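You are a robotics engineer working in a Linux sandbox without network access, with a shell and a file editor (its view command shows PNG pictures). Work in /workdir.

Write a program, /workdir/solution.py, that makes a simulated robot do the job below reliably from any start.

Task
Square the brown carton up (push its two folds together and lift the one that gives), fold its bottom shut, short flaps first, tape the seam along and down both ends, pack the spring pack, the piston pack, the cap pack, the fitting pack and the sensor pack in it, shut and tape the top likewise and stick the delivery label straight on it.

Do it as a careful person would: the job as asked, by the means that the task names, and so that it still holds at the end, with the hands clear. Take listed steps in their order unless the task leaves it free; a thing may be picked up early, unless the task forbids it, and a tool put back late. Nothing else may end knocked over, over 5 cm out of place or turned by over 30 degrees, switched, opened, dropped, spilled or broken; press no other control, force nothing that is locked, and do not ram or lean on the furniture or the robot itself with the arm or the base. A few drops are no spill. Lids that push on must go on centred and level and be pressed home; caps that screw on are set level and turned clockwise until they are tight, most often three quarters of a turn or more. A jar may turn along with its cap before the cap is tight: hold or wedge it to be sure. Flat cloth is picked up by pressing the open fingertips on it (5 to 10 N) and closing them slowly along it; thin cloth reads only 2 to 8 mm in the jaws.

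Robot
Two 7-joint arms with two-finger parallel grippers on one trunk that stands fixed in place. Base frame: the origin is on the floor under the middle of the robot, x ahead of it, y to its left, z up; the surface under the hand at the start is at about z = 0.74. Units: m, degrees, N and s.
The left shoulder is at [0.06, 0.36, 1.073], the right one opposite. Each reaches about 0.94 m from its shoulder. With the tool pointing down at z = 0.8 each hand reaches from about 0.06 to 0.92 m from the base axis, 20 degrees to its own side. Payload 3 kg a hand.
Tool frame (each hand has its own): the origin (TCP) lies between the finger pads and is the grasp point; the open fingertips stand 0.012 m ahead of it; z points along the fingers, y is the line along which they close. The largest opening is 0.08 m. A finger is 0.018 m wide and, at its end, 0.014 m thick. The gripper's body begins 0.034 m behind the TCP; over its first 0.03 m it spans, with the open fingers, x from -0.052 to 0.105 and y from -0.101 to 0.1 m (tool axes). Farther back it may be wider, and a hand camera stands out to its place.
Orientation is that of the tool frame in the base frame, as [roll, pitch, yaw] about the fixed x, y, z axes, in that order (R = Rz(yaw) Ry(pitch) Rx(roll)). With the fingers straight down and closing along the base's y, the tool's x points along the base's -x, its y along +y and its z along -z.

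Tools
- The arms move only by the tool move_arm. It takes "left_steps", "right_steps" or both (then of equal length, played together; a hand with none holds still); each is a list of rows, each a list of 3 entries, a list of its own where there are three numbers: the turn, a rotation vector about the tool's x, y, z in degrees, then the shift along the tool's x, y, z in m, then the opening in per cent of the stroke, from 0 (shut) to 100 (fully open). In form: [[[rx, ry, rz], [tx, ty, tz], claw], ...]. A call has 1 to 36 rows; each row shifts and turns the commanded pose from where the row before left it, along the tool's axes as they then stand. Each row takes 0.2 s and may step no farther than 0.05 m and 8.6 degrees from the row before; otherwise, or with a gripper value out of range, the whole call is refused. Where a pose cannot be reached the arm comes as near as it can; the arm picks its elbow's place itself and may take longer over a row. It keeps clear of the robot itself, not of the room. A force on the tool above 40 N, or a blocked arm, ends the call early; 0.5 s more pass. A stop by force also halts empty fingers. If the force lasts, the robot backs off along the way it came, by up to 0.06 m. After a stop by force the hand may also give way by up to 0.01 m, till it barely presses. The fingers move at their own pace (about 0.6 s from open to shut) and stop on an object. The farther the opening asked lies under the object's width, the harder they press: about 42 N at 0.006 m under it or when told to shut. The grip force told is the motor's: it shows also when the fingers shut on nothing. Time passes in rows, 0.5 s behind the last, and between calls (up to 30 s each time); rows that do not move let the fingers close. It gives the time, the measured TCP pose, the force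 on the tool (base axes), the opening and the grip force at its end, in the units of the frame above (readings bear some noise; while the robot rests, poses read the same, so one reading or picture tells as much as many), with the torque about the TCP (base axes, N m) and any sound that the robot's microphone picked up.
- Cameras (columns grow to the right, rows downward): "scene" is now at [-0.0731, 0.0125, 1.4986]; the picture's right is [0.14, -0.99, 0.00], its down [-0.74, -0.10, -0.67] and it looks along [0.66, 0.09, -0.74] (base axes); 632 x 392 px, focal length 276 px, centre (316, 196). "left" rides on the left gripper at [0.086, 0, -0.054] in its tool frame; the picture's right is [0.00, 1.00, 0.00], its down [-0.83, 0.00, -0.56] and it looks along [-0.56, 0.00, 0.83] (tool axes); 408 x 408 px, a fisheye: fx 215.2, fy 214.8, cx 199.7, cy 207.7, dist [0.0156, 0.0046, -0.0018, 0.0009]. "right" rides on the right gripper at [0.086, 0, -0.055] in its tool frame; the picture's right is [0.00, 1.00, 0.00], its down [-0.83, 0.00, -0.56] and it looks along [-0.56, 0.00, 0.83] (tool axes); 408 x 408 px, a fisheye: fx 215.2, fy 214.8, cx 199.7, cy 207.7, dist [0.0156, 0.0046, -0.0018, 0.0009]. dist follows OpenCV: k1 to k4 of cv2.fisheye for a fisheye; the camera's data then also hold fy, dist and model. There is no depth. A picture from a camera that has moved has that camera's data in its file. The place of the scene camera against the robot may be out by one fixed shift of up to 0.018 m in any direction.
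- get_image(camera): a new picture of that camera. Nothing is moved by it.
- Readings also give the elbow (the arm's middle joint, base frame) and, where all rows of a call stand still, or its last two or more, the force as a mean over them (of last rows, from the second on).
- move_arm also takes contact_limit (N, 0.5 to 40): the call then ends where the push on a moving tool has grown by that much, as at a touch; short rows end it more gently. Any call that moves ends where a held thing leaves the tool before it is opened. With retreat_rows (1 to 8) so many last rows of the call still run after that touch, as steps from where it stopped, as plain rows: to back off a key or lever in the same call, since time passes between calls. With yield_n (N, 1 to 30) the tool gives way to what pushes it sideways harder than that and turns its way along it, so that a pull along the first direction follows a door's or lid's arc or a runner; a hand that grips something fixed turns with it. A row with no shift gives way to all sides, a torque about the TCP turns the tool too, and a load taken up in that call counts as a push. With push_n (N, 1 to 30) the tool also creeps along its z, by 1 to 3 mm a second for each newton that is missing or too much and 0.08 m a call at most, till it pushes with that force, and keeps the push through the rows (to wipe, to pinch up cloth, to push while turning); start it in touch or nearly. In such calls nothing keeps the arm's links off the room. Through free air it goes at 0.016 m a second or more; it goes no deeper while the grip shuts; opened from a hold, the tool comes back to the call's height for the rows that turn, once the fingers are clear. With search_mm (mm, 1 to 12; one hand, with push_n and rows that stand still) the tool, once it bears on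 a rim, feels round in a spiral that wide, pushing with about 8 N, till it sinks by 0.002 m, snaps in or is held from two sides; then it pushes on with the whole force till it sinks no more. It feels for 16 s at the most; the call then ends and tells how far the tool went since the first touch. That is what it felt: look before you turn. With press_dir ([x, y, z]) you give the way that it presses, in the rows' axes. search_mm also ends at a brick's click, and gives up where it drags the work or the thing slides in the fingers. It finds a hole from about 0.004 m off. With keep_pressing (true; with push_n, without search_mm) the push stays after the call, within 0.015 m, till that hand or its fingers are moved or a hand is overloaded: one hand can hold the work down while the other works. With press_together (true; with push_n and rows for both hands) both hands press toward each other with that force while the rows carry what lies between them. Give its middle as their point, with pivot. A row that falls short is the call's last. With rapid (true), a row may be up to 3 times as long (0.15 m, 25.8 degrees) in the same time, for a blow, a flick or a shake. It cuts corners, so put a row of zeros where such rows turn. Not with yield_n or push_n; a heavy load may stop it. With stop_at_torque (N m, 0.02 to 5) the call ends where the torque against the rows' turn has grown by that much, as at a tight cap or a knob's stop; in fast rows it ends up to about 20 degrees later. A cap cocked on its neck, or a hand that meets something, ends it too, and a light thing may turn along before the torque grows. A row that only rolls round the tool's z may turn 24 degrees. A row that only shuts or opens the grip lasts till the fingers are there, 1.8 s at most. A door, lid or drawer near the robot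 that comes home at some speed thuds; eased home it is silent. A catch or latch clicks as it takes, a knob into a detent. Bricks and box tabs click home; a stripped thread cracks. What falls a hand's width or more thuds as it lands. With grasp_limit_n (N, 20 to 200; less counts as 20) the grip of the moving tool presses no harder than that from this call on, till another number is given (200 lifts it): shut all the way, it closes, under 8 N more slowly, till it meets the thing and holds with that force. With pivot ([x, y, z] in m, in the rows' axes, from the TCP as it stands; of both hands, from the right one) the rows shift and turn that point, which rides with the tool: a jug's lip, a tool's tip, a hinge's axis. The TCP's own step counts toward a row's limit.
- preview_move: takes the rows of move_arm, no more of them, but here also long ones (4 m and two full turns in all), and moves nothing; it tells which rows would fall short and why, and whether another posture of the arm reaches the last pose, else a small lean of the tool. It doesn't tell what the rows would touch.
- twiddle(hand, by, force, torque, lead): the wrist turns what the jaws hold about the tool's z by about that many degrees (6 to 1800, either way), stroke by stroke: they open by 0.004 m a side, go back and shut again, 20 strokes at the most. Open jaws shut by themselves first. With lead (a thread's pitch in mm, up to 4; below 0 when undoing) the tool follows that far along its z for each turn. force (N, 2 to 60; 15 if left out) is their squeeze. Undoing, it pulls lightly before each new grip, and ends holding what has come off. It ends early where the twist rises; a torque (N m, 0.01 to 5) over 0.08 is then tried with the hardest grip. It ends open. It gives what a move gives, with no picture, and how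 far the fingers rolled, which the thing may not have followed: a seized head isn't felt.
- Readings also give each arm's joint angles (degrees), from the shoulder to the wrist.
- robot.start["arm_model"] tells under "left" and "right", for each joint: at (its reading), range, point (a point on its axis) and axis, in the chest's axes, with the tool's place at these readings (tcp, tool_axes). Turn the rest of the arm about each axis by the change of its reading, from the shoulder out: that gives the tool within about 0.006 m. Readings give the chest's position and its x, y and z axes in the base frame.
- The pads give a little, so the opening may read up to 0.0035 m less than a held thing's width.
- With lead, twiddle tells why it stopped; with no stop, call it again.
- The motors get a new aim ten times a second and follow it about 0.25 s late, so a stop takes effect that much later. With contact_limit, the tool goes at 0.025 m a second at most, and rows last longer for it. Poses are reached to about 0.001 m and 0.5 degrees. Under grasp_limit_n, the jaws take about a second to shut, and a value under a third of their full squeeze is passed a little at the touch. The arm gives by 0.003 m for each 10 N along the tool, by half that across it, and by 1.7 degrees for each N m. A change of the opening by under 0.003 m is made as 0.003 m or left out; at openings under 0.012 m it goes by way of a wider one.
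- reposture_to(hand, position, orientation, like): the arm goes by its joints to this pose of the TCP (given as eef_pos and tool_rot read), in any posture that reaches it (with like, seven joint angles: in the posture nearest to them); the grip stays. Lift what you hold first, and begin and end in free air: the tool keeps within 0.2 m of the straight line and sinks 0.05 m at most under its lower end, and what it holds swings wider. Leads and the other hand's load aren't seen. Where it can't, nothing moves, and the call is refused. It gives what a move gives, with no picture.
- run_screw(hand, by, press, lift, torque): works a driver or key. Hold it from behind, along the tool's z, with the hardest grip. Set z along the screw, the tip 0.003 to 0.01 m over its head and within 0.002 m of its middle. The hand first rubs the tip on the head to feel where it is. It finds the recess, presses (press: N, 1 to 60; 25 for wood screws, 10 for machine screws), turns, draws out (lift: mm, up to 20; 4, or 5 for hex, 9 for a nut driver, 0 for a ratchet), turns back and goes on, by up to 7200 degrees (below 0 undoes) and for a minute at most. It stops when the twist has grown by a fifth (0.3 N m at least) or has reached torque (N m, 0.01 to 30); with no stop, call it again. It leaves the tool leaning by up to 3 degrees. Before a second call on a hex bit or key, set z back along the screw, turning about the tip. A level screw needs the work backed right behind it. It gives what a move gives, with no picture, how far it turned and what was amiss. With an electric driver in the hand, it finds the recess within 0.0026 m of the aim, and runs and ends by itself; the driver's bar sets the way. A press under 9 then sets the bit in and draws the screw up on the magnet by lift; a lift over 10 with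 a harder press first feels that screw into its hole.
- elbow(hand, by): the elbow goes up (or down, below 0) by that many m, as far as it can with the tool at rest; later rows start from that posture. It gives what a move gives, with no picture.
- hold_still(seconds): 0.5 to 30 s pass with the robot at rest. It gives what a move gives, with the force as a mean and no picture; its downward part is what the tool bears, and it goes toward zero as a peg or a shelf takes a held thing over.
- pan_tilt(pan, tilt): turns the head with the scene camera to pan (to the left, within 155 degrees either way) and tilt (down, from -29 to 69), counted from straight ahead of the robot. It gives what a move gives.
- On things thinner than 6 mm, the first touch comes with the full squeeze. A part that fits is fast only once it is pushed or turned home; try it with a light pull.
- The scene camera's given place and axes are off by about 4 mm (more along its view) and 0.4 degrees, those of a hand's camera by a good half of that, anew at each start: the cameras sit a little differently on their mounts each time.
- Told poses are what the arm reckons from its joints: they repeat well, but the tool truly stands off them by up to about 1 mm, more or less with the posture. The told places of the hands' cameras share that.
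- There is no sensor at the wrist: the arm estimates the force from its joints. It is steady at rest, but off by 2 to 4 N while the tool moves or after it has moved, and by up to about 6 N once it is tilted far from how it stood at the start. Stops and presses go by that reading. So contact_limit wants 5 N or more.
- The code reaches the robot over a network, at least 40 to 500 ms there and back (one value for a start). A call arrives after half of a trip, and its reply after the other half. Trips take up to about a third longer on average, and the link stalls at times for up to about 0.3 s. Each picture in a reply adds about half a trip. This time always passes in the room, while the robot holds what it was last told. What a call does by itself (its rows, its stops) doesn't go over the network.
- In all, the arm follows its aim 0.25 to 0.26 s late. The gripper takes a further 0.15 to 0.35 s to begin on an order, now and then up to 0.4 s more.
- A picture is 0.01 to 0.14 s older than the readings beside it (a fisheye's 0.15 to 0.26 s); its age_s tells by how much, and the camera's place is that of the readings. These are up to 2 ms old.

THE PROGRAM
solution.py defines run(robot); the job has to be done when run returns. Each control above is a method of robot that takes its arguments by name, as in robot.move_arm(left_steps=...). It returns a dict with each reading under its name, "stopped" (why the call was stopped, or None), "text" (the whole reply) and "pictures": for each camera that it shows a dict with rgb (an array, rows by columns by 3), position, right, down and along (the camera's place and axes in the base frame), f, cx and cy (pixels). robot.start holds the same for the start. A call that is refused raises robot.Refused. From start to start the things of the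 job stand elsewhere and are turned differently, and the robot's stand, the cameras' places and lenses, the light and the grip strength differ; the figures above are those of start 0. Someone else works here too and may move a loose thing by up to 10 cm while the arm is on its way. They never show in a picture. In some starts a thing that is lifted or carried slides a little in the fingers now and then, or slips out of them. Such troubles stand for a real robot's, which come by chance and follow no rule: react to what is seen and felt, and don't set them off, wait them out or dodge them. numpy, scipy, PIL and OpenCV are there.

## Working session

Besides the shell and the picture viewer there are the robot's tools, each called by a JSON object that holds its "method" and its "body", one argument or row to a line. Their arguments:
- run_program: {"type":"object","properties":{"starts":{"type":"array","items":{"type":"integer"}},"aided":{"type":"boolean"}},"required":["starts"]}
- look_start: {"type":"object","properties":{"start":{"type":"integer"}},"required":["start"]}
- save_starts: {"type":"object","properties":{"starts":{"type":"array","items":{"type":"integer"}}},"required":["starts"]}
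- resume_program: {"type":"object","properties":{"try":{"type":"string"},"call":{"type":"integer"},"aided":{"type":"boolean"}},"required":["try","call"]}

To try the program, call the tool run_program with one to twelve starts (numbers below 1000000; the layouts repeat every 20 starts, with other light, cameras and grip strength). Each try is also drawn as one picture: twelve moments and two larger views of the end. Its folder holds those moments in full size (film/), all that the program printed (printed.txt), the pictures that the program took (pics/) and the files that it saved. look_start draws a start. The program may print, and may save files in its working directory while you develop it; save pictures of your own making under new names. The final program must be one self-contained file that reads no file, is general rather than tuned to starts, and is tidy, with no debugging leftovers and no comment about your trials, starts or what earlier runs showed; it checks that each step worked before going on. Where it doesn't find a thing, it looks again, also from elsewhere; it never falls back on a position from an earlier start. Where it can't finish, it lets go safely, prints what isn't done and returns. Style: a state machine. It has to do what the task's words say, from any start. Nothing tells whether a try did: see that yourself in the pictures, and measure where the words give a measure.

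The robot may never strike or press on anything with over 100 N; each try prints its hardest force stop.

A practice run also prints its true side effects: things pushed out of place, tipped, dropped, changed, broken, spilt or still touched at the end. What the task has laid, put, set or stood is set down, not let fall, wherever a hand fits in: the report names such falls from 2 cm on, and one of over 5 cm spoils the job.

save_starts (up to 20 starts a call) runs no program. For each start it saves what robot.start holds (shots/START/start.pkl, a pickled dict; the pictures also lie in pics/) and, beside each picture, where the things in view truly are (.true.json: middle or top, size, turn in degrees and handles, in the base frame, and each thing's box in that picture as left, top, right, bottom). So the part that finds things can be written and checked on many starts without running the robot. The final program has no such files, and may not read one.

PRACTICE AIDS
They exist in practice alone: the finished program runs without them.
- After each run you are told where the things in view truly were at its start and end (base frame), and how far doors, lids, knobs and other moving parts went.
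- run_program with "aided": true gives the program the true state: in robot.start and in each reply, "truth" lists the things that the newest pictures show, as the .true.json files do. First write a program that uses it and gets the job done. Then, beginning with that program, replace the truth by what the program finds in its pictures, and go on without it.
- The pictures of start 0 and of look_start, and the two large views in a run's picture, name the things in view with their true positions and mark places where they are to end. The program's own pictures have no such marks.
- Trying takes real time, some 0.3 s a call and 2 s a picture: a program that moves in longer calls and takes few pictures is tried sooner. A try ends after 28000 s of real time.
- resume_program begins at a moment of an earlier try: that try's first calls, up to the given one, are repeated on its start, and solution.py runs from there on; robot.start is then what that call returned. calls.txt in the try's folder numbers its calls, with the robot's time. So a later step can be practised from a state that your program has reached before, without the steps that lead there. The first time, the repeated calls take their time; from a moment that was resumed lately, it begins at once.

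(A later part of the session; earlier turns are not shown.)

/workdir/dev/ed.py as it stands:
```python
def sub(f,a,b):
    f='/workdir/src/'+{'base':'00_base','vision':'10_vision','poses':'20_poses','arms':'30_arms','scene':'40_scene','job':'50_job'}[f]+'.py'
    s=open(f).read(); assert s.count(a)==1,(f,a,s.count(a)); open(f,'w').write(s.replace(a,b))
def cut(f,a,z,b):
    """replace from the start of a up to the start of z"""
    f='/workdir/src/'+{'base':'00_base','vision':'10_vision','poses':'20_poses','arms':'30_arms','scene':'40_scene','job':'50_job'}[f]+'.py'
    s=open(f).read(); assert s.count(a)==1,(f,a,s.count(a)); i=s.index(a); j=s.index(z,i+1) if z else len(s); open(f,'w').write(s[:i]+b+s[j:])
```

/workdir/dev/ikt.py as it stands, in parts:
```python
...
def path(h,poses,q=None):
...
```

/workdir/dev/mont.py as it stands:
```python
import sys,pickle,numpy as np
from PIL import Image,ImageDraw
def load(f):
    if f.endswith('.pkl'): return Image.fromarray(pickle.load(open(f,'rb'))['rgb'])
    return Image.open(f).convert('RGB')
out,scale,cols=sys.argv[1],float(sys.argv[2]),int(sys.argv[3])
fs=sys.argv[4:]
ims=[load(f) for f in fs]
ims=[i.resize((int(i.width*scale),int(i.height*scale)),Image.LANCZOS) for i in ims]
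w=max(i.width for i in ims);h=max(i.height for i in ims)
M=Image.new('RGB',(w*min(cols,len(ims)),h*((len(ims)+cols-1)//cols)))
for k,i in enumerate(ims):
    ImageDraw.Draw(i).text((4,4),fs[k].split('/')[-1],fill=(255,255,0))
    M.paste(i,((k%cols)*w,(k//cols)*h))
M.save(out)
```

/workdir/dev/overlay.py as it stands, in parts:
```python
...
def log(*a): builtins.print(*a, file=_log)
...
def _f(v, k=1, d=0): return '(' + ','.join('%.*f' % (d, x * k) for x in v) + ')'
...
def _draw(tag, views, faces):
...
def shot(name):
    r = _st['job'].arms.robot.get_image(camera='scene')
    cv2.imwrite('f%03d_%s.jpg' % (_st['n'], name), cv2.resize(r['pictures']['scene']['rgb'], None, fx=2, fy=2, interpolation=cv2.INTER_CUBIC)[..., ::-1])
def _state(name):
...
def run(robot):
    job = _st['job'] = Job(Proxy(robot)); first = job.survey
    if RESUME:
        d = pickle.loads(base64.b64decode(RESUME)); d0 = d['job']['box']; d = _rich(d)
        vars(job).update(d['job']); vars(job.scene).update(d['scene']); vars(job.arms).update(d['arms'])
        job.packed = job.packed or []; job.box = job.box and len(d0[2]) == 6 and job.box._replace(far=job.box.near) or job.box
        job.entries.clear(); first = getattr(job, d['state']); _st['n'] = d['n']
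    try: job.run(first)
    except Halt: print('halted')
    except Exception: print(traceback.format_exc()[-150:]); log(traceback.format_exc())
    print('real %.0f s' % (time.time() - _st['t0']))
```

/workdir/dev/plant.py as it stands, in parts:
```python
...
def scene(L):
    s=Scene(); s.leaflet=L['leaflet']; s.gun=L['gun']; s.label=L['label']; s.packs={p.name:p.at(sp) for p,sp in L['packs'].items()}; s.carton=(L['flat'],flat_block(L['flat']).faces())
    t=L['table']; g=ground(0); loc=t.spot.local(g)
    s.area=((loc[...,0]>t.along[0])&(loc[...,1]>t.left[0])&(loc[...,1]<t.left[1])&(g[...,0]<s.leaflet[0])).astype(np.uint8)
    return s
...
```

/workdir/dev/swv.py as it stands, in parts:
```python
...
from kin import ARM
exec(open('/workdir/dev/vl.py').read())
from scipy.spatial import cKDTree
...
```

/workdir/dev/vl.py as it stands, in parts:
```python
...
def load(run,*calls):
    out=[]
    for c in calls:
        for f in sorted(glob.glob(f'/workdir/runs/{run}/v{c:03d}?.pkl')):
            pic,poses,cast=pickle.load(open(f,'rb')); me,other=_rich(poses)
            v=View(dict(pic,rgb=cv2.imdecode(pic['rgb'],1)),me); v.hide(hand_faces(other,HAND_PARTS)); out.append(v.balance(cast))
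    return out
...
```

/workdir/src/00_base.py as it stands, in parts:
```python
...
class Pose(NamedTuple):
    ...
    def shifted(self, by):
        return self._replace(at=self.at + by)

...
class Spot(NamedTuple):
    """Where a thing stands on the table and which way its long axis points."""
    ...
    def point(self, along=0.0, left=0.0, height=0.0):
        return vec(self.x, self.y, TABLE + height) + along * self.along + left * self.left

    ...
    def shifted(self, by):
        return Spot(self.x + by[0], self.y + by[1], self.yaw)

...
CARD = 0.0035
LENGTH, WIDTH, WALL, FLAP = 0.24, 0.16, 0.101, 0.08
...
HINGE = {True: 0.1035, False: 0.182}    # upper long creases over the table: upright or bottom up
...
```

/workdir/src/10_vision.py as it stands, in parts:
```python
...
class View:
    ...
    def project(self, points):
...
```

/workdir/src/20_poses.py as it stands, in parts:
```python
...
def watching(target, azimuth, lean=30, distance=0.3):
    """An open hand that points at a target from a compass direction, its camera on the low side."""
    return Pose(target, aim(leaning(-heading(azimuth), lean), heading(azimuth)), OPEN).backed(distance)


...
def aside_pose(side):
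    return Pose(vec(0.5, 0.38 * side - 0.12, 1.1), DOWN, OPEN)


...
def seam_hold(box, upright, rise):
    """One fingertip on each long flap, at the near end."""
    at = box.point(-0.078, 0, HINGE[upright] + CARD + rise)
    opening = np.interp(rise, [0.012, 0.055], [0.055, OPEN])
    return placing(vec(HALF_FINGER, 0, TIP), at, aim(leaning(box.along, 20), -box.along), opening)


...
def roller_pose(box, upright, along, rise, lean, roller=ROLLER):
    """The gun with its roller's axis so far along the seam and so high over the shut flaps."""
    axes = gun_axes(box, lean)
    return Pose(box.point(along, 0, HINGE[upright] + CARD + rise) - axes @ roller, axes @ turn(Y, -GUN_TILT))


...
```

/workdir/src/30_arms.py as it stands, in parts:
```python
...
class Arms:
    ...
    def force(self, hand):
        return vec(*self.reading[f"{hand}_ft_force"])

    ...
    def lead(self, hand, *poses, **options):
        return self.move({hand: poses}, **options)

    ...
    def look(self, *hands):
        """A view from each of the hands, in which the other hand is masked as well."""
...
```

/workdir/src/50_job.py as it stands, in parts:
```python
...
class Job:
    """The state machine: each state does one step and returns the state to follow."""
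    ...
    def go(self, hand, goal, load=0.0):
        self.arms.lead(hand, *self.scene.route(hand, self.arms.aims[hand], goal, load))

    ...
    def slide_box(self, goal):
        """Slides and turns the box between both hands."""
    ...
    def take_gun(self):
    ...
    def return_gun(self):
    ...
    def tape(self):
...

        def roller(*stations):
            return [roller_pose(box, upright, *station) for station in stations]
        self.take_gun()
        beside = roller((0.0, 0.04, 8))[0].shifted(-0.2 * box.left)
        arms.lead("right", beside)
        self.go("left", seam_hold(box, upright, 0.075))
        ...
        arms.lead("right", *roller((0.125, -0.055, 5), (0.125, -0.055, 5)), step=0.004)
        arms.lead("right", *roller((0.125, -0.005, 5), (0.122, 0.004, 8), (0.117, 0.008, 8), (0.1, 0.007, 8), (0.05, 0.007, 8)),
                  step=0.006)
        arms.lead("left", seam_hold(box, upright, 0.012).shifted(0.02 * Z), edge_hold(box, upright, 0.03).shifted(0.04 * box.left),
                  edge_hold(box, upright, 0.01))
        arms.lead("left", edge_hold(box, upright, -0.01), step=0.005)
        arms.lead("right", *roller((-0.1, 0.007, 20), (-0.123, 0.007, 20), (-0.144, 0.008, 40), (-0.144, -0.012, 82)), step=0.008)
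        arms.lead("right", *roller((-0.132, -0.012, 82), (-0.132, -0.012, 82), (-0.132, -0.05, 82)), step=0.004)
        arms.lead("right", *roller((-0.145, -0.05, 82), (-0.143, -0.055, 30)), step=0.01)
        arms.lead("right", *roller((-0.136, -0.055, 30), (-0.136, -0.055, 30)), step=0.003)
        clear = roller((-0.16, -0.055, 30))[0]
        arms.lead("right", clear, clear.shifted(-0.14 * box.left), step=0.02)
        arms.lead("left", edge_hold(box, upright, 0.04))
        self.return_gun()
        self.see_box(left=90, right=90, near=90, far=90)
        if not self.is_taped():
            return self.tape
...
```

{"method": "resume_program", "body": {
  "try": "060_start13",
  "call": 276,
  "aided": true
}}

```text
start 13: the program ran to its end; ended at 615 s after 11 calls; force stops 1, the hardest at 47 N; side effects: sp carton back top is still touched; picture: runs/061_start13/film.png
truly, at the start (base frame, m): brown carton middle [0.536, -0.172, 0.742], turned -85.0 degrees; spring pack middle [0.488, 0.286, 0.756], turned 34.0 degrees; brown carton inside top [0.492, -0.176, 0.823], turned -85.0 degrees; piston pack middle [0.543, 0.091, 0.755], turned 63.0 degrees; cap pack middle [0.629, 0.245, 0.761], turned 54.0 degrees; fitting pack middle [0.634, 0.141, 0.755], turned 30.0 degrees; sensor pack middle [0.735, 0.003, 0.758], turned -82.0 degrees; delivery label middle [0.75, 0.157, 0.815], turned -95.0 degrees; brown carton left wall middle [0.532, -0.132, 0.748], turned to 2.0 degrees (shut 90.0, open 0.0); brown carton left bottom flap middle [0.445, -0.141, 0.748], turned to 0.0 degrees (shut 90.0, open 0.0); brown carton front bottom flap middle [0.445, -0.181, 0.742], turned to 0.0 degrees (shut 90.0, open 0.0); brown carton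 left top flap middle [0.62, -0.124, 0.748], turned to 0.0 degrees (shut 90.0, open 0.0); brown carton back wall middle [0.552, -0.331, 0.751], turned to 178.0 degrees (shut 90.0, open 0.0); brown carton back bottom flap middle [0.461, -0.34, 0.751], turned to 0.0 degrees (shut 90.0, open 0.0); brown carton front top flap middle [0.627, -0.163, 0.742], turned to 0.0 degrees (shut 90.0, open 0.0); label feeder middle [0.775, 0.155, 0.777], turned -95.0 degrees
truly, at the end (base frame, m): brown carton middle [0.583, -0.276, 0.792], turned -180.0 degrees; spring pack middle [0.485, -0.204, 0.763], turned 90.0 degrees; piston pack middle [0.535, -0.204, 0.762], turned 90.0 degrees; cap pack middle [0.596, -0.203, 0.764], turned 90.0 degrees; fitting pack middle [0.533, -0.207, 0.792], turned -90.0 degrees; sensor pack middle [0.595, -0.204, 0.803], turned 91.0 degrees; delivery label middle [0.75, 0.157, 0.815], turned -95.0 degrees; brown carton back top flap middle [0.582, -0.14, 0.873], turned to 43.4 degrees (shut 90.0, open 0.0); brown carton front top flap middle [0.583, -0.301, 0.875], turned to -38.9 degrees (shut 90.0, open 0.0); brown carton right top flap middle [0.462, -0.194, 0.88], turned to 1.3 degrees (shut 90.0, open 0.0); brown carton back wall middle [0.582, -0.112, 0.792], turned to 90.1 degrees (shut 90.0, open 0.0); brown carton left top flap middle [0.705, -0.194, 0.88], turned to -1.4 degrees (shut 90.0, open 0.0); brown carton right wall middle [0.461, -0.194, 0.792], turned to 89.9 degrees (shut 90.0, open 0.0); brown carton back bottom flap middle [0.582, -0.153, 0.742], turned to 90.0 degrees (shut 90.0, open 0.0); brown carton front bottom flap middle [0.583, -0.235, 0.742], turned to 90.0 degrees (shut 90.0, open 0.0); brown carton right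 bottom flap middle [0.501, -0.194, 0.745], turned to 89.7 degrees (shut 90.0, open 0.0)
truly, parts that move: brown carton left wall turns from 90 (shut) to 0 (open) degrees: 2 at the start, 2 to 89.9 on the way, 89.9 at the end; brown carton left bottom flap turns from 90 (shut) to 0 (open) degrees: 0 at the start, 0 to 89.7 on the way, 89.7 at the end; brown carton front bottom flap turns from 90 (shut) to 0 (open) degrees: 0 at the start, 0 to 90 on the way, 90 at the end; brown carton left top flap turns from 90 (shut) to 0 (open) degrees: 0 at the start, -1.4 to 0 on the way, -1.4 at the end; brown carton back wall turns from 90 (shut) to 0 (open) degrees: 178 at the start, 90.1 to 178 on the way, 90.1 at the end; brown carton back bottom flap turns from 90 (shut) to 0 (open) degrees: 0 at the start, 0 to 90 on the way, 90 at the end; brown carton front top flap turns from 90 (shut) to 0 (open) degrees: 0 at the start, -39 to 0 on the way, -38.9 at the end; brown carton back top flap turns from 90 (shut) to 0 (open) degrees: -42.2 at the start, -42.2 to 47.7 on the way, 43.4 at the end
[287] HALT stopped in row 3 (left hand): the force on the tool passed its limit at 47 N (the readings are from after the stop); the commanded pose is now th
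[287] halted
[287] real 103 s
```

```bash
cd /workdir; sed -i "s|RESUME='{res}'\\\\n\"|RESUME='{res}'\\\\nFIRST={o.get('state')!r}\\\\n\"|" build; sed -i "s|first = getattr(job, d\['state'\])|first = getattr(job, FIRST or d['state'])|" dev/overlay.py; ./build resume=060_start13:276 trouble=0 state=inspect; grep -n "^FIRST" solution.py
```

```text
['align', 'clear', 'crack', 'crease', 'inspect', 'label', 'pack', 'shut', 'splay', 'square', 'stand', 'survey', 'tape', 'turn_over']
1985:FIRST='inspect'
```

{"method": "resume_program", "body": {
  "try": "060_start13",
  "call": 276,
  "aided": true
}}

```text
start 13: the program ran to its end; ended at 873 s after 120 calls; force stops 0; side effects: none; picture: runs/062_start13/film.png
truly, at the start (base frame, m): brown carton middle [0.536, -0.172, 0.742], turned -85.0 degrees; spring pack middle [0.488, 0.286, 0.756], turned 34.0 degrees; brown carton inside top [0.492, -0.176, 0.823], turned -85.0 degrees; piston pack middle [0.543, 0.091, 0.755], turned 63.0 degrees; cap pack middle [0.629, 0.245, 0.761], turned 54.0 degrees; fitting pack middle [0.634, 0.141, 0.755], turned 30.0 degrees; sensor pack middle [0.735, 0.003, 0.758], turned -82.0 degrees; delivery label middle [0.75, 0.157, 0.815], turned -95.0 degrees; brown carton left wall middle [0.532, -0.132, 0.748], turned to 2.0 degrees (shut 90.0, open 0.0); brown carton left bottom flap middle [0.445, -0.141, 0.748], turned to 0.0 degrees (shut 90.0, open 0.0); brown carton front bottom flap middle [0.445, -0.181, 0.742], turned to 0.0 degrees (shut 90.0, open 0.0); brown carton left top flap middle [0.62, -0.124, 0.748], turned to 0.0 degrees (shut 90.0, open 0.0); brown carton back wall middle [0.552, -0.331, 0.751], turned to 178.0 degrees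 (shut 90.0, open 0.0); brown carton back bottom flap middle [0.461, -0.34, 0.751], turned to 0.0 degrees (shut 90.0, open 0.0); brown carton front top flap middle [0.627, -0.163, 0.742], turned to 0.0 degrees (shut 90.0, open 0.0); label feeder middle [0.775, 0.155, 0.777], turned -95.0 degrees
truly, at the end (base frame, m): brown carton middle [0.587, -0.262, 0.792], turned -179.0 degrees; brown carton inside top [0.586, -0.181, 0.748], turned -179.0 degrees; delivery label middle [0.585, -0.216, 0.845], turned -89.0 degrees; red tape gun middle [0.646, -0.524, 0.769], turned 5.0 degrees; brown carton front top flap middle [0.586, -0.222, 0.843], turned to 90.0 degrees (shut 90.0, open 0.0); brown carton right top flap middle [0.505, -0.181, 0.839], turned to 89.7 degrees (shut 90.0, open 0.0); label feeder middle [0.775, 0.155, 0.777], turned -95.0 degrees; brown carton right wall middle [0.464, -0.182, 0.792], turned to 89.8 degrees (shut 90.0, open 0.0); brown carton left top flap middle [0.667, -0.18, 0.839], turned to 89.7 degrees (shut 90.0, open 0.0)
truly, parts that move: brown carton left wall turns from 90 (shut) to 0 (open) degrees: 2 at the start, 2 to 89.9 on the way, 89.8 at the end; brown carton left bottom flap turns from 90 (shut) to 0 (open) degrees: 0 at the start, 0 to 89.7 on the way, 89.7 at the end; brown carton front bottom flap turns from 90 (shut) to 0 (open) degrees: 0 at the start, 0 to 90 on the way, 90 at the end; brown carton left top flap turns from 90 (shut) to 0 (open) degrees: 0 at the start, -1.4 to 90.3 on the way, 89.7 at the end; brown carton back wall turns from 90 (shut) to 0 (open) degrees: 178 at the start, 90.1 to 178 on the way, 90.2 at the end; brown carton back bottom flap turns from 90 (shut) to 0 (open) degrees: 0 at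 the start, 0 to 90 on the way, 90 at the end; brown carton front top flap turns from 90 (shut) to 0 (open) degrees: 0 at the start, -39 to 90.1 on the way, 90 at the end; brown carton back top flap turns from 90 (shut) to 0 (open) degrees: -42.2 at the start, -42.2 to 90.1 on the way, 89.9 at the end
[396] The job is done.
[396] real 586 s
```

```bash
cd /workdir; ./lg 062_start13 276 400 | cut -c1-230; ls runs/062_start13/*.jpg | xargs -n1 basename | tr '\n' ' '
```

```text
# /workdir/runs/062_start13
277 597s see_carton>go_both:1695 L(493,-77,1140) R(492,-284,1140) C=(579,-263,792)y180t90 spring=(482,-191,763)y90 piston=(532,-191,762)y90 cap=(593,-189,764)y89 fitting=(530,-194,792)y-90 sensor=(592,-189,803)y90 delivery_label=(
 SEE carton (577,-182)y-0.4 (90.3,-41.5,-38.5,0.6,1.8) q0.94
==== crease (call 280, real 9 s)
281 602s go_alone>go_both:1712 L(500,261,1099) R(699,-182,952) C_left_wall=90 C_left_B=90 C_back_B=90
282 603s press:1713 R(699,-182,947)
283 604s press:1713 R(700,-182,932) miss7/0 STOP row 1 (right hand): touch
284 605s press:1713 R(699,-182,932)F(0,0,5) miss3/0
285 611s :1716 R(625,-182,853) C=(585,-262,792)y180t90 spring=(488,-190,763)y90 piston=(538,-190,762)y90 cap=(598,-189,764)y89 fitting=(536,-193,792)y-90 sensor=(598,-189,803)y90 C_left_T=90
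286 613s :1719 R(644,-183,943) C_left_T=45
==== inspect (call 286, real 33 s)
287 616s see_carton>go_both:1695 L(491,-78,1140) R(490,-285,1140)
 SEE carton (583,-182)y-0.4 (90.2,-41.6,-38.1,0.7,43.9) q0.96
==== crease (call 290, real 40 s)
291 621s go_alone>go_both:1712 L(500,261,1100) R(461,-180,952)
292 622s press:1713 R(461,-181,947)
293 623s press:1713 R(462,-180,932) miss7/0 STOP row 1 (right hand): touch
294 624s press:1713 R(461,-180,932)F(-0,0,6) miss3/0
295 630s :1716 R(535,-181,853)F(4,-0,4) C=(581,-263,792)y179t90 spring=(484,-190,763)y90 piston=(534,-190,762)y90 cap=(594,-189,764)y89 fitting=(532,-194,792)y-90 sensor=(594,-189,803)y90 C_right_T=90
296 632s :1719 R(516,-182,944) C_right_T=45
==== inspect (call 296, real 65 s)
297 635s see_carton>go_both:1695 L(496,-77,1140) R(494,-284,1140)
 SEE carton (579,-181)y-0.6 (90.1,-41.6,-38.2,44.5,42.9) q0.97
==== shut (call 300, real 72 s)
301 642s go_both:1730 L(537,13,868) R(580,-166,943) o0.0/16N
302 643s :1731 L(536,-37,868)F(1,3,3) R(579,-166,892) o0.0/16N
303 645s :1732 R(580,-167,836)F(1,-1,7) miss2/0 o0.0/16N C_right_T=84 C_left_T=84
304 647s bear_down:1733 R(580,-167,836)F(-2,-1,14) miss5/0 o0.0/15N
305 648s bear_down:1733 R(580,-167,836)F(0,-1,16) miss6/0 o0.0/16N
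306 652s :1734 L(535,-133,880)F(-0,4,8) miss4/0 C=(581,-265,792)y180t90 piston=(534,-193,762)y90 cap=(595,-192,764)y89 fitting=(532,-197,792)y-90 sensor=(594,-193,803)y91 C_back_T=60 C_right_T=88 C_left_T=88
307 654s :1735 R(578,-230,898) o0.0/16N
308 655s :1737 L(535,-139,866)F(0,6,9) miss4/0 C_back_T=81
309 658s :1741 R(623,-325,871) C=(582,-267,792)y180t90 piston=(534,-195,762)y90 sensor=(594,-195,803)y91
310 662s :1742 R(624,-226,865)F(0,-6,6) miss4/0 C=(583,-265,792)y-180t90 sensor=(595,-193,803)y92 C_front_T=83
311 665s hold_still wait:1743
312 667s :1744 L(535,-93,906) R(624,-270,907) C_front_T=44 C_back_T=45
313 672s see_carton>go_both:1745 L(494,-77,1140) R(491,-284,1141)
 SEE carton (580,-184)y0.5 (90.1,49.2,42.2,86.6,86.0) q0.99
==== tape (call 316, real 127 s)
317 678s slide_box>go_both:1798 L(579,-78,847) miss2/0 R(581,-289,847) red_tape_gun=(644,-525,769)y5 label_feeder=(775,155,777)y-95 
318 681s slide_box:1798 L(563,-102,847) R(637,-297,847) C=(631,-275,792)y-159t90 cap=(618,-202,764)y110 sensor=(617,-204,803)y112
319 684s see_carton>go_both:1798 L(481,-134,1140) R(556,-327,1140)
 SEE carton (599,-200)y20.7 (90.5,49.1,47.9,86.7,86.4) q0.99
323 689s take_gun>go:1803 R(608,-548,937)
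 SEE gun (643,-526)y4.7
326 694s reposture_to swing_out>reposture:1803 R(607,-548,938)
327 696s take_gun>go:1803 R(608,-545,806)
328 698s take_gun:1803 R(608,-544,767)
329 700s grip>jaws:1803 R(608,-545,767) o22.1/22N
330 701s take_gun:1803 R(608,-545,787)F(0,-0,-5) o22.1/22N red_tape_gun=(644,-525,789)y5
331 703s take_gun:1803 R(607,-545,1000)F(2,-1,-4) o22.1/22N red_tape_gun=(644,-525,1001)y5
332 707s :1805 R(678,-383,1069)F(0,0,-5) o22.1/22N red_tape_gun=(699,-376,1034)y22t90
333 710s go:1806 L(531,-228,936)
334 713s :1807 L(531,-229,862)F(1,-1,12) miss8/1 C_right_T=90 C_front_T=87 C_back_T=88 C_left_T=90
335 716s :1808 R(749,-142,974)F(1,0,-4) o22.1/22N red_tape_gun=(770,-136,938)y21t90 C_front_T=88
336 718s :1809 R(734,-148,974)F(5,2,-4) miss2/2 o22.4/22N {'heard': 'rip'} red_tape_gun=(756,-141,939)y20t90
337 724s :1810 R(654,-178,1039)F(2,0,8) miss3/1 o22.1/22N {'heard': 'snap, rip, rip, rip, rip'} red_tape_gun=(676,-171,1004)y22t90 C_front_T=90 C_back_T=90
338 728s :1812 L(597,-136,872)
339 730s :1814 L(598,-136,860)F(0,2,15) miss8/0
340 738s :1815 R(394,-275,1016)F(2,-1,-4) o22.1/22N {'heard': 'rip, rip, rip, rip'} red_tape_gun=(429,-264,996)y21t90
341 742s :1815 R(303,-310,891)F(1,-0,-4) miss3/0 o22.1/22N red_tape_gun=(341,-297,903)y21t90
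342 746s :1816 R(313,-305,853)F(-3,-1,-2) miss3/0 o22.1/22N {'heard': 'rip, rip'} red_tape_gun=(351,-292,864)y21t90
343 751s :1817 R(409,-270,962)F(0,-1,-5) miss3/0 o22.1/22N {'heard': 'snap, rip'} red_tape_gun=(442,-259,937)y20t90
344 752s :1818 R(414,-268,963)F(-7,-3,-0) miss2/1 o22.1/22N red_tape_gun=(446,-258,938)y21t90
345 756s :1820 R(442,-406,962)F(1,1,-5) miss2/0 o22.1/22N {'heard': 'snap'} red_tape_gun=(475,-396,938)y20t90
346 757s :1821 L(597,-136,902)
347 762s return_gun:1822 R(608,-544,791)F(0,-0,-4) miss2/0 o22.1/22N red_tape_gun=(645,-523,792)y5
348 764s return_gun:1822 R(609,-544,767) miss3/0 o22.1/22N STOP row 1 (right hand): touch red_tape_gun=(646,-524,769)y5
349 766s return_gun>jaws:1822 R(608,-544,767)
350 767s return_gun:1822 R(607,-545,896)
351 770s see_carton>go_both:1823 L(481,-133,1140) R(555,-327,1140)
352 776s reposture_to ease>reposture:1823 R(555,-327,1140)
 SEE carton (599,-200)y20.7 (90.5,91.7,92.6,90.0,90.2) q0.99
356 781s is_taped>go:1824 L(499,260,1100)
357 783s is_taped>go:1824 R(471,-266,1017)
360 789s is_taped>go:1824 R(725,-152,973)
363 794s is_taped>go:1824 R(555,-328,1141)
 SEE tape (1.00,1.00,1.00)
==== label (call 363, real 398 s)
364 798s slide_box>go_both:1950 L(562,-102,846) R(636,-298,848)
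365 801s slide_box:1950 L(580,-76,847) R(580,-285,848) C=(585,-262,792)y-180t90 cap=(598,-188,764)y90 sensor=(597,-190,803)y92
366 803s see_carton>go_both:1950 L(492,-76,1140) R(494,-284,1141)
367 805s reposture_to ease>reposture:1950 R(494,-283,1141)
 SEE carton (582,-181)y0.4 (90.3,101.2,111.7,90.0,90.6) q0.99
371 809s go_alone>go_both:1953 L(722,158,962) R(499,-501,1100)
 SEE label (747,155)y-5.1
374 815s take_label>go:1953 L(676,161,828)
375 818s take_label:1953 L(726,157,850) delivery_label=(755,157,830)y-95
376 820s take_label:1953 L(711,159,838) o0.3/21N
377 825s take_label:1953 L(607,168,943) o0.3/21N delivery_label=(632,169,902)y-95t59
378 827s reposture_to ease>reposture:1954 L(607,168,944) o0.3/21N
379 830s go:1958 L(579,-217,951) o0.3/21N delivery_label=(601,-214,908)y-90t63
380 834s :1959 L(547,-216,869) o0.3/21N delivery_label=(590,-213,860)y-90
381 836s reposture_to swing_out>reposture:1960 R(498,-501,1100) sensor=(595,-189,803)y92
382 842s go:1961 R(654,-216,906)
383 844s :1962 R(629,-216,860)F(-1,-1,3) delivery_label=(590,-215,861)y-89
384 846s :1963 L(559,-217,877) sensor=(597,-190,803)y92 delivery_label=(588,-216,862)y-89t20
385 849s :1964 L(508,-217,894) delivery_label=(584,-216,845)y-89
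386 853s go:1965 L(499,260,1099)
387 855s :1967 R(623,-216,875)
388 858s :1967 R(582,-216,876)
389 860s :1967 R(543,-216,876) C=(587,-262,792)y-179t90
390 866s go:1968 R(496,-321,1141)
 SEE stuck label (581,-218)y0.9 goal (582,-217)y0.4
393 868s release:1428 L(500,260,1099) R(497,-321,1140)
394 869s go:1428 L(500,260,1099)
395 872s go:1428 R(500,-500,1099)
396 873s go:1428 L(500,260,1099)
!!!! The job is done.
!!!! real 586 s
f280_carton.jpg f290_carton.jpg f300_carton.jpg f316_carton.jpg f322_carton.jpg f325_gun.jpg f355_carton.jpg f363_tape.jpg f370_carton.jpg f373_label.jpg f392_stuck.jpg 
```

View /workdir/runs/062_start13/film.png

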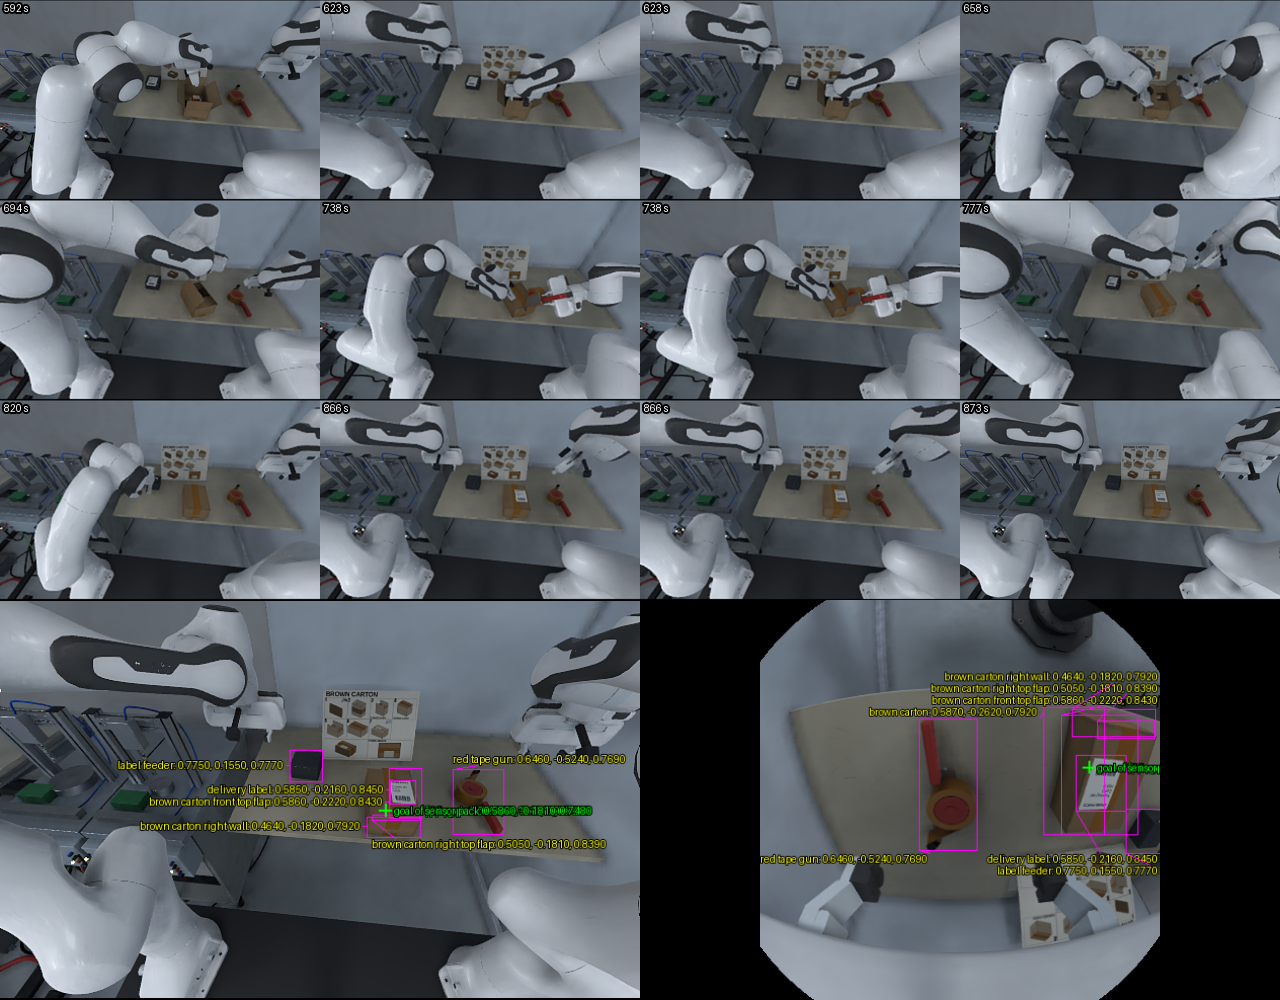

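```bash
cd /workdir
python3 dev/mont.py /tmp/m.jpg 1 1 runs/062_start13/f363_tape.jpg runs/062_start13/f392_stuck.jpg
```

```text
(no output)
```

View /tmp/m.jpg

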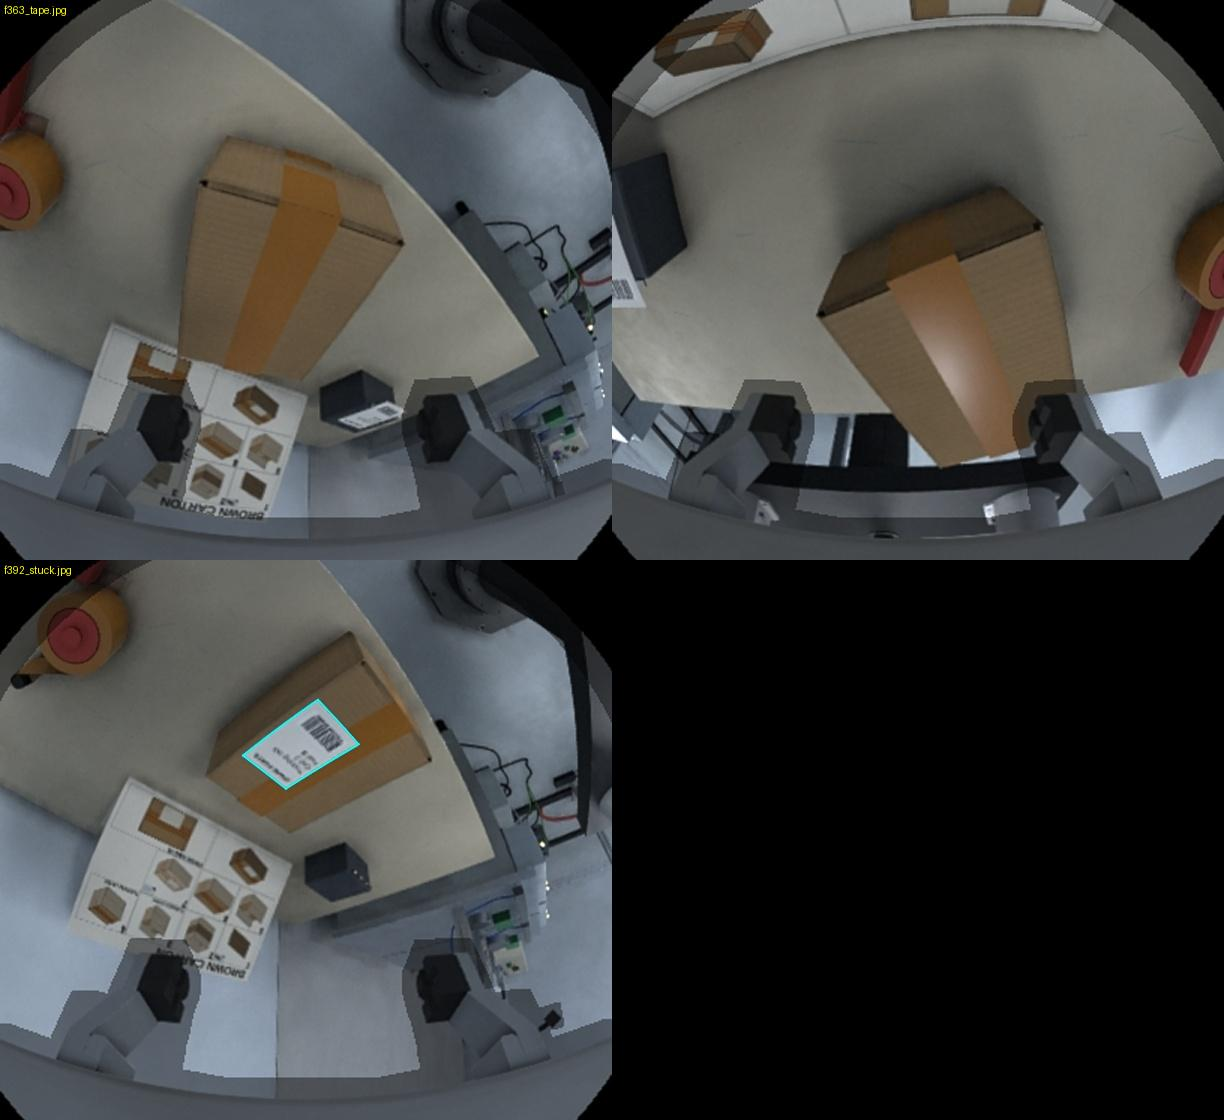

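```bash
cd /workdir; cat > dev/ends.py <<'E'
"""ends.py RUN... : rectified near wall, seam, far wall for every tape check of the runs -> /tmp/m.jpg"""
exec(open('/workdir/dev/vl.py').read())
import re,os
rows=[]
for run in sys.argv[1:]:
    run=os.path.basename(glob.glob(f'/workdir/runs/{run}*')[0]); L=open(f'/workdir/runs/{run}/log.txt').read().split('\n'); box=None; pics=[]
    for l in L:
        m=re.match(r'\s+SEE carton \((\d+),(-?\d+)\)y(-?[\d.]+)',l)
        if m: box=Spot(int(m[1])/1e3,int(m[2])/1e3,float(m[3]))
        if 'get_image' in l and 'is_taped' in l: pics.append(int(l.split()[0]))
        if 'SEE tape' in l:
            vs=load(run,*pics[-2:]); up=vs[0].eye[2]<1.06; top=HINGE[up]+CARD; end=LENGTH/2+CARD
            def patch(v,f,h,w):
                a,b=np.meshgrid(np.arange(h)/1500,np.arange(w)/1500,indexing='ij'); p=v.project(f(a[...,None],b[...,None])).astype(np.float32)
                im=cv2.remap(v.picture['rgb'],p,None,cv2.INTER_CUBIC).astype(float); im=np.clip(im*120/np.median(im[...,0]),0,255).astype(np.uint8); return im
            near=patch(vs[0],lambda a,b:box.point(-end,.05,top+.005)-a*Z-b*box.left,165,150)
            far=patch(vs[1],lambda a,b:box.point(end,-.05,top+.005)-a*Z+b*box.left,165,150)
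            seam=patch(vs[0],lambda a,b:box.point(-.13,.055,top)-a*box.left+b*box.along,165,390)
            for im in (near,far):
                for k in range(0,101,10): im[int((k+5)*1.5),:6+6*(k%50==0)]=255
            im=np.hstack([near,seam,far]); cv2.putText(im,f'{run} {pics[-1]} '+l.split('tape')[1],(155,14),0,.45,(255,255,255)); rows.append(im)
if len(rows)%2: rows.append(0*rows[0])
cv2.imwrite('/tmp/m.jpg',np.vstack([np.hstack(rows[i:i+2]) for i in range(0,len(rows),2)])[...,::-1])
E
python3 dev/ends.py 058_start13 062_start13; grep -E "^(336|337|343|344|345) " runs/062_start13/calls.txt | cut -c1-200
```

```text
336 718.2 s move_arm
337 724.0 s move_arm
343 751.0 s move_arm
344 752.4 s move_arm
345 755.5 s move_arm
```

View /tmp/m.jpg

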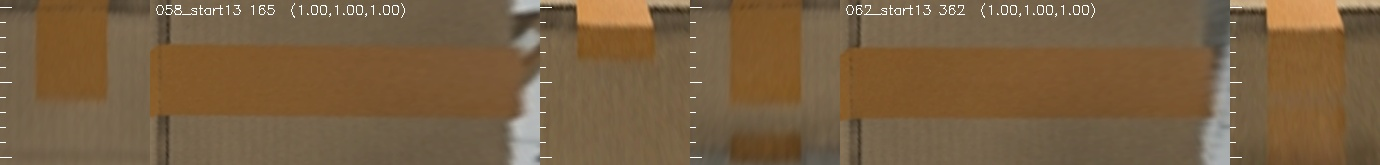

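```bash
cd /workdir; python3 - <<'E'
import sys; sys.path.insert(0,'dev')
from ed import *
sub('job','''        def roller(*stations):
            return [roller_pose(box, upright, *station) for station in stations]
''','''        def roller(*stations):
            fine = [stations[0]] + [station for a, b in zip(stations, stations[1:])
                                    for station in np.linspace(a, b, 2 + int(abs(a[2] - b[2]) / 8))[1:]]
            return [roller_pose(box, upright, *station) for station in fine]
''')
sub('job',"roller((-0.145, -0.05, 82), (-0.143, -0.055, 30))","roller((-0.145, -0.05, 82), (-0.143, -0.055, 30))")
E
cat > dev/x1.py <<'E'

def prep(self):
    self.slide_box(self.scene.taping)
    box, upright, arms = self.box.spot, self.box.upright, self.arms
    self.take_gun()
    arms.lead("right", roller_pose(box, upright, 0.0, 0.04, 8).shifted(-0.2 * box.left))
    self.go("left", seam_hold(box, upright, 0.075))
    arms.lead("left", *(seam_hold(box, upright, rise) for rise in (0.055, 0.04, 0.025, 0.012, -0.007)), step=0.007)
    arms.lead("right", *(roller_pose(box, upright, *s) for s in ((0.1, 0.04, 8), (0.147, 0.03, 8))), step=0.03)
    return self.exp
def exp(self):
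    box, upright, arms = self.box.spot, self.box.upright, self.arms
    for lean, left in ((5, -0.052), (15, 0.0), (25, 0.052)):
        def P(a, r): return roller_pose(box, upright, a, r, lean).shifted(left * box.left)
        log('--- lean', lean)
        arms.lead("right", P(0.15, 0.03), P(0.15, -0.05), P(0.14, -0.05), step=0.02)
        for a in (0.137, 0.134, 0.131, 0.128, 0.125, 0.121, 0.116):
            arms.lead("right", P(a, -0.05), P(a, -0.05), P(a, -0.05), step=0.004); log('    a', a, _f(arms.force('right'), 1, 1), _f(arms.reading['right_torque'], 1, 2))
            if 'heard' in arms.reading: break
        for r in (-0.045, -0.035, -0.02):
            arms.lead("right", P(a, r), P(a, r), P(a, r), step=0.006); log('    r', r, _f(arms.force('right'), 1, 1), _f(arms.reading['right_torque'], 1, 2))
        arms.lead("right", P(0.15, -0.02), P(0.16, 0.1), step=0.02)
    arms.lead("left", seam_hold(box, upright, 0.075)); self.return_gun(); self.go("left", aside_pose(1))
    self.go("right", watching(box.point(0.135, 0, HINGE[upright]), box.yaw - 25, 10, 0.13)); _draw('far', arms.look('right'), [])
    raise Halt
Job.prep, Job.exp = prep, exp
_state('prep'); _state('exp')
E
./build resume=058_start13:119 trouble=0 state=prep extra=dev/x1.py
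```

```text
['align', 'clear', 'crack', 'crease', 'inspect', 'label', 'pack', 'shut', 'splay', 'square', 'stand', 'survey', 'tape', 'turn_over']
```

{"method": "resume_program", "body": {
  "try": "058_start13",
  "call": 119,
  "aided": true
}}

```text
start 13: the program ran to its end; ended at 284 s after 17 calls; force stops 0; side effects: none; picture: runs/063_start13/film.png
truly, at the start (base frame, m): brown carton middle [0.536, -0.172, 0.742], turned -85.0 degrees; spring pack middle [0.488, 0.286, 0.756], turned 34.0 degrees; brown carton inside top [0.492, -0.176, 0.823], turned -85.0 degrees; piston pack middle [0.543, 0.091, 0.755], turned 63.0 degrees; cap pack middle [0.629, 0.245, 0.761], turned 54.0 degrees; fitting pack middle [0.634, 0.141, 0.755], turned 30.0 degrees; sensor pack middle [0.735, 0.003, 0.758], turned -82.0 degrees; delivery label middle [0.75, 0.157, 0.815], turned -95.0 degrees; brown carton left wall middle [0.532, -0.132, 0.748], turned to 2.0 degrees (shut 90.0, open 0.0); brown carton left bottom flap middle [0.445, -0.141, 0.748], turned to 0.0 degrees (shut 90.0, open 0.0); brown carton front bottom flap middle [0.445, -0.181, 0.742], turned to 0.0 degrees (shut 90.0, open 0.0); brown carton left top flap middle [0.62, -0.124, 0.748], turned to 0.0 degrees (shut 90.0, open 0.0); brown carton back wall middle [0.552, -0.331, 0.751], turned to 178.0 degrees (shut 90.0, open 0.0); brown carton back bottom flap middle [0.461, -0.34, 0.751], turned to 0.0 degrees (shut 90.0, open 0.0); brown carton front top flap middle [0.627, -0.163, 0.742], turned to 0.0 degrees (shut 90.0, open 0.0); label feeder middle [0.775, 0.155, 0.777], turned -95.0 degrees
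truly, at the end (base frame, m): brown carton middle [0.632, -0.276, 0.871], turned 21.0 degrees; spring pack middle [0.488, 0.286, 0.756], turned 34.0 degrees; piston pack middle [0.543, 0.091, 0.755], turned 63.0 degrees; cap pack middle [0.595, 0.245, 0.761], turned 54.0 degrees; fitting pack middle [0.634, 0.141, 0.755], turned 30.0 degrees; sensor pack middle [0.52, 0.188, 0.758], turned -83.0 degrees; delivery label middle [0.75, 0.157, 0.815], turned -95.0 degrees; brown carton back bottom flap middle [0.584, -0.148, 0.953], turned to 41.6 degrees (shut 90.0, open 0.0); brown carton left bottom flap middle [0.527, -0.227, 0.921], turned to 86.4 degrees (shut 90.0, open 0.0); brown carton front bottom flap middle [0.622, -0.25, 0.953], turned to 41.7 degrees (shut 90.0, open 0.0); brown carton back wall middle [0.574, -0.122, 0.871], turned to 90.1 degrees (shut 90.0, open 0.0); brown carton left wall middle [0.489, -0.242, 0.871], turned to 89.9 degrees (shut 90.0, open 0.0); red tape gun middle [0.633, -0.441, 0.769], turned -12.0 degrees; brown carton right bottom flap middle [0.679, -0.17, 0.921], turned to 86.4 degrees (shut 90.0, open 0.0); brown carton front top flap middle [0.632, -0.275, 0.78], turned to 0.8 degrees (shut 90.0, open 0.0); brown carton left top flap middle [0.489, -0.242, 0.784], turned to 0.0 degrees (shut 90.0, open 0.0)
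truly, parts that move: brown carton left wall turns from 90 (shut) to 0 (open) degrees: 2 at the start, 2 to 89.9 on the way, 89.9 at the end; brown carton left bottom flap turns from 90 (shut) to 0 (open) degrees: 0 at the start, 0 to 89.4 on the way, 86.4 at the end; brown carton front bottom flap turns from 90 (shut) to 0 (open) degrees: 0 at the start, -49.2 to 85.2 on the way, 41.7 at the end; brown carton left top flap turns from 90 (shut) to 0 (open) degrees: 0 at the start, 0 to 0 on the way, 0 at the end; brown carton back wall turns from 90 (shut) to 0 (open) degrees: 178 at the start, 90.1 to 178 on the way, 90.1 at the end; brown carton back bottom flap turns from 90 (shut) to 0 (open) degrees: 0 at the start, -43.6 to 81.6 on the way, 41.6 at the end; brown carton front top flap turns from 90 (shut) to 0 (open) degrees: 0 at the start, 0 to 0.8 on the way, 0.8 at the end; brown carton right bottom flap turns from 90 (shut) to 0 (open) degrees: -0 at the start, -0 to 89.4 on the way, 86.4 at the end
[136] HALT stopped in row 8 (right hand): the held thing left the tool; the commanded pose is now the measured one
[136] halted
[136] real 174 s
```

```bash
cd /workdir; ./lg 063_start13 120 140 | cut -c1-260; grep -E "^13[3-6] " runs/063_start13/log.txt | cut -c1-400; cut -c1-60 runs/063_start13/calls.txt | tail -5
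```

```text
# /workdir/runs/063_start13
120 257s slide_box>go_both:2108 L(570,-84,927) R(576,-294,927) C=(578,-269,871)y2t90 spring=(488,286,756)y34 piston=(543,91,755)y63 cap=(595,245,761)y54 fitting=(634,141,755)y30 sensor=(520,188,758)y-83 delivery_label=(750,157,815)y-95 C_back_B=42 C_front_B=43
121 260s slide_box:2108 L(563,-102,925) R(637,-298,926) C=(632,-276,871)y21t90 
122 264s see_carton>go_both:2108 L(481,-134,1140) R(556,-327,1140) C_right_wall=90
 SEE carton (601,-200)y20.3 (90.7,44.2,43.5,83.7,81.9) q0.92
126 269s take_gun>go:2110 R(606,-547,936) red_tape_gun=(644,-528,769)y5
 SEE gun (642,-528)y5.0
129 273s reposture_to swing_out>reposture:2110 R(606,-547,936)
130 274s take_gun>go:2110 R(607,-546,807)
131 277s take_gun:2110 R(607,-547,767)
132 278s grip>jaws:2110 R(607,-546,768) o22.1/22N red_tape_gun=(643,-526,769)y5
133 280s take_gun:2110 R(607,-547,788)F(2,-0,-5) o22.1/22N red_tape_gun=(643,-526,789)y5
134 281s take_gun:2110 R(606,-547,999)F(3,-1,-5) o22.1/22N red_tape_gun=(643,-526,1000)y5
135 283s :2111 R(635,-479,1061) miss136/65 o0.0/16N q(-81,30,72,106,0,69,12) STOP row 8 (right hand): the held thing left the tool red_tape_gun=(633,-441,769)y-12t1
!!!! HALT row 8 (right hand): the held thing left the tool
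!!!! halted
!!!! real 174 s
133 280s  take_gun:2110 R(607,-547,788)F(2,-0,-5) o22.1/22N red_tape_gun=(643,-526,789)y5
134 281s  take_gun:2110 R(606,-547,999)F(3,-1,-5) o22.1/22N red_tape_gun=(643,-526,1000)y5
135 283s  :2111 R(635,-479,1061) miss136/65 o0.0/16N q(-81,30,72,106,0,69,12) STOP stopped in row 8 (right hand): the held thing left the tool; the commanded pose is now the measured one red_tape_gun=(633,-441,769)y-12t1
136 -1s get_image scene :2077 C_left_T=0
132 278.3 s move_arm
133 279.7 s move_arm
134 281.4 s move_arm
135 283.4 s move_arm
136 283.5 s get_image
```

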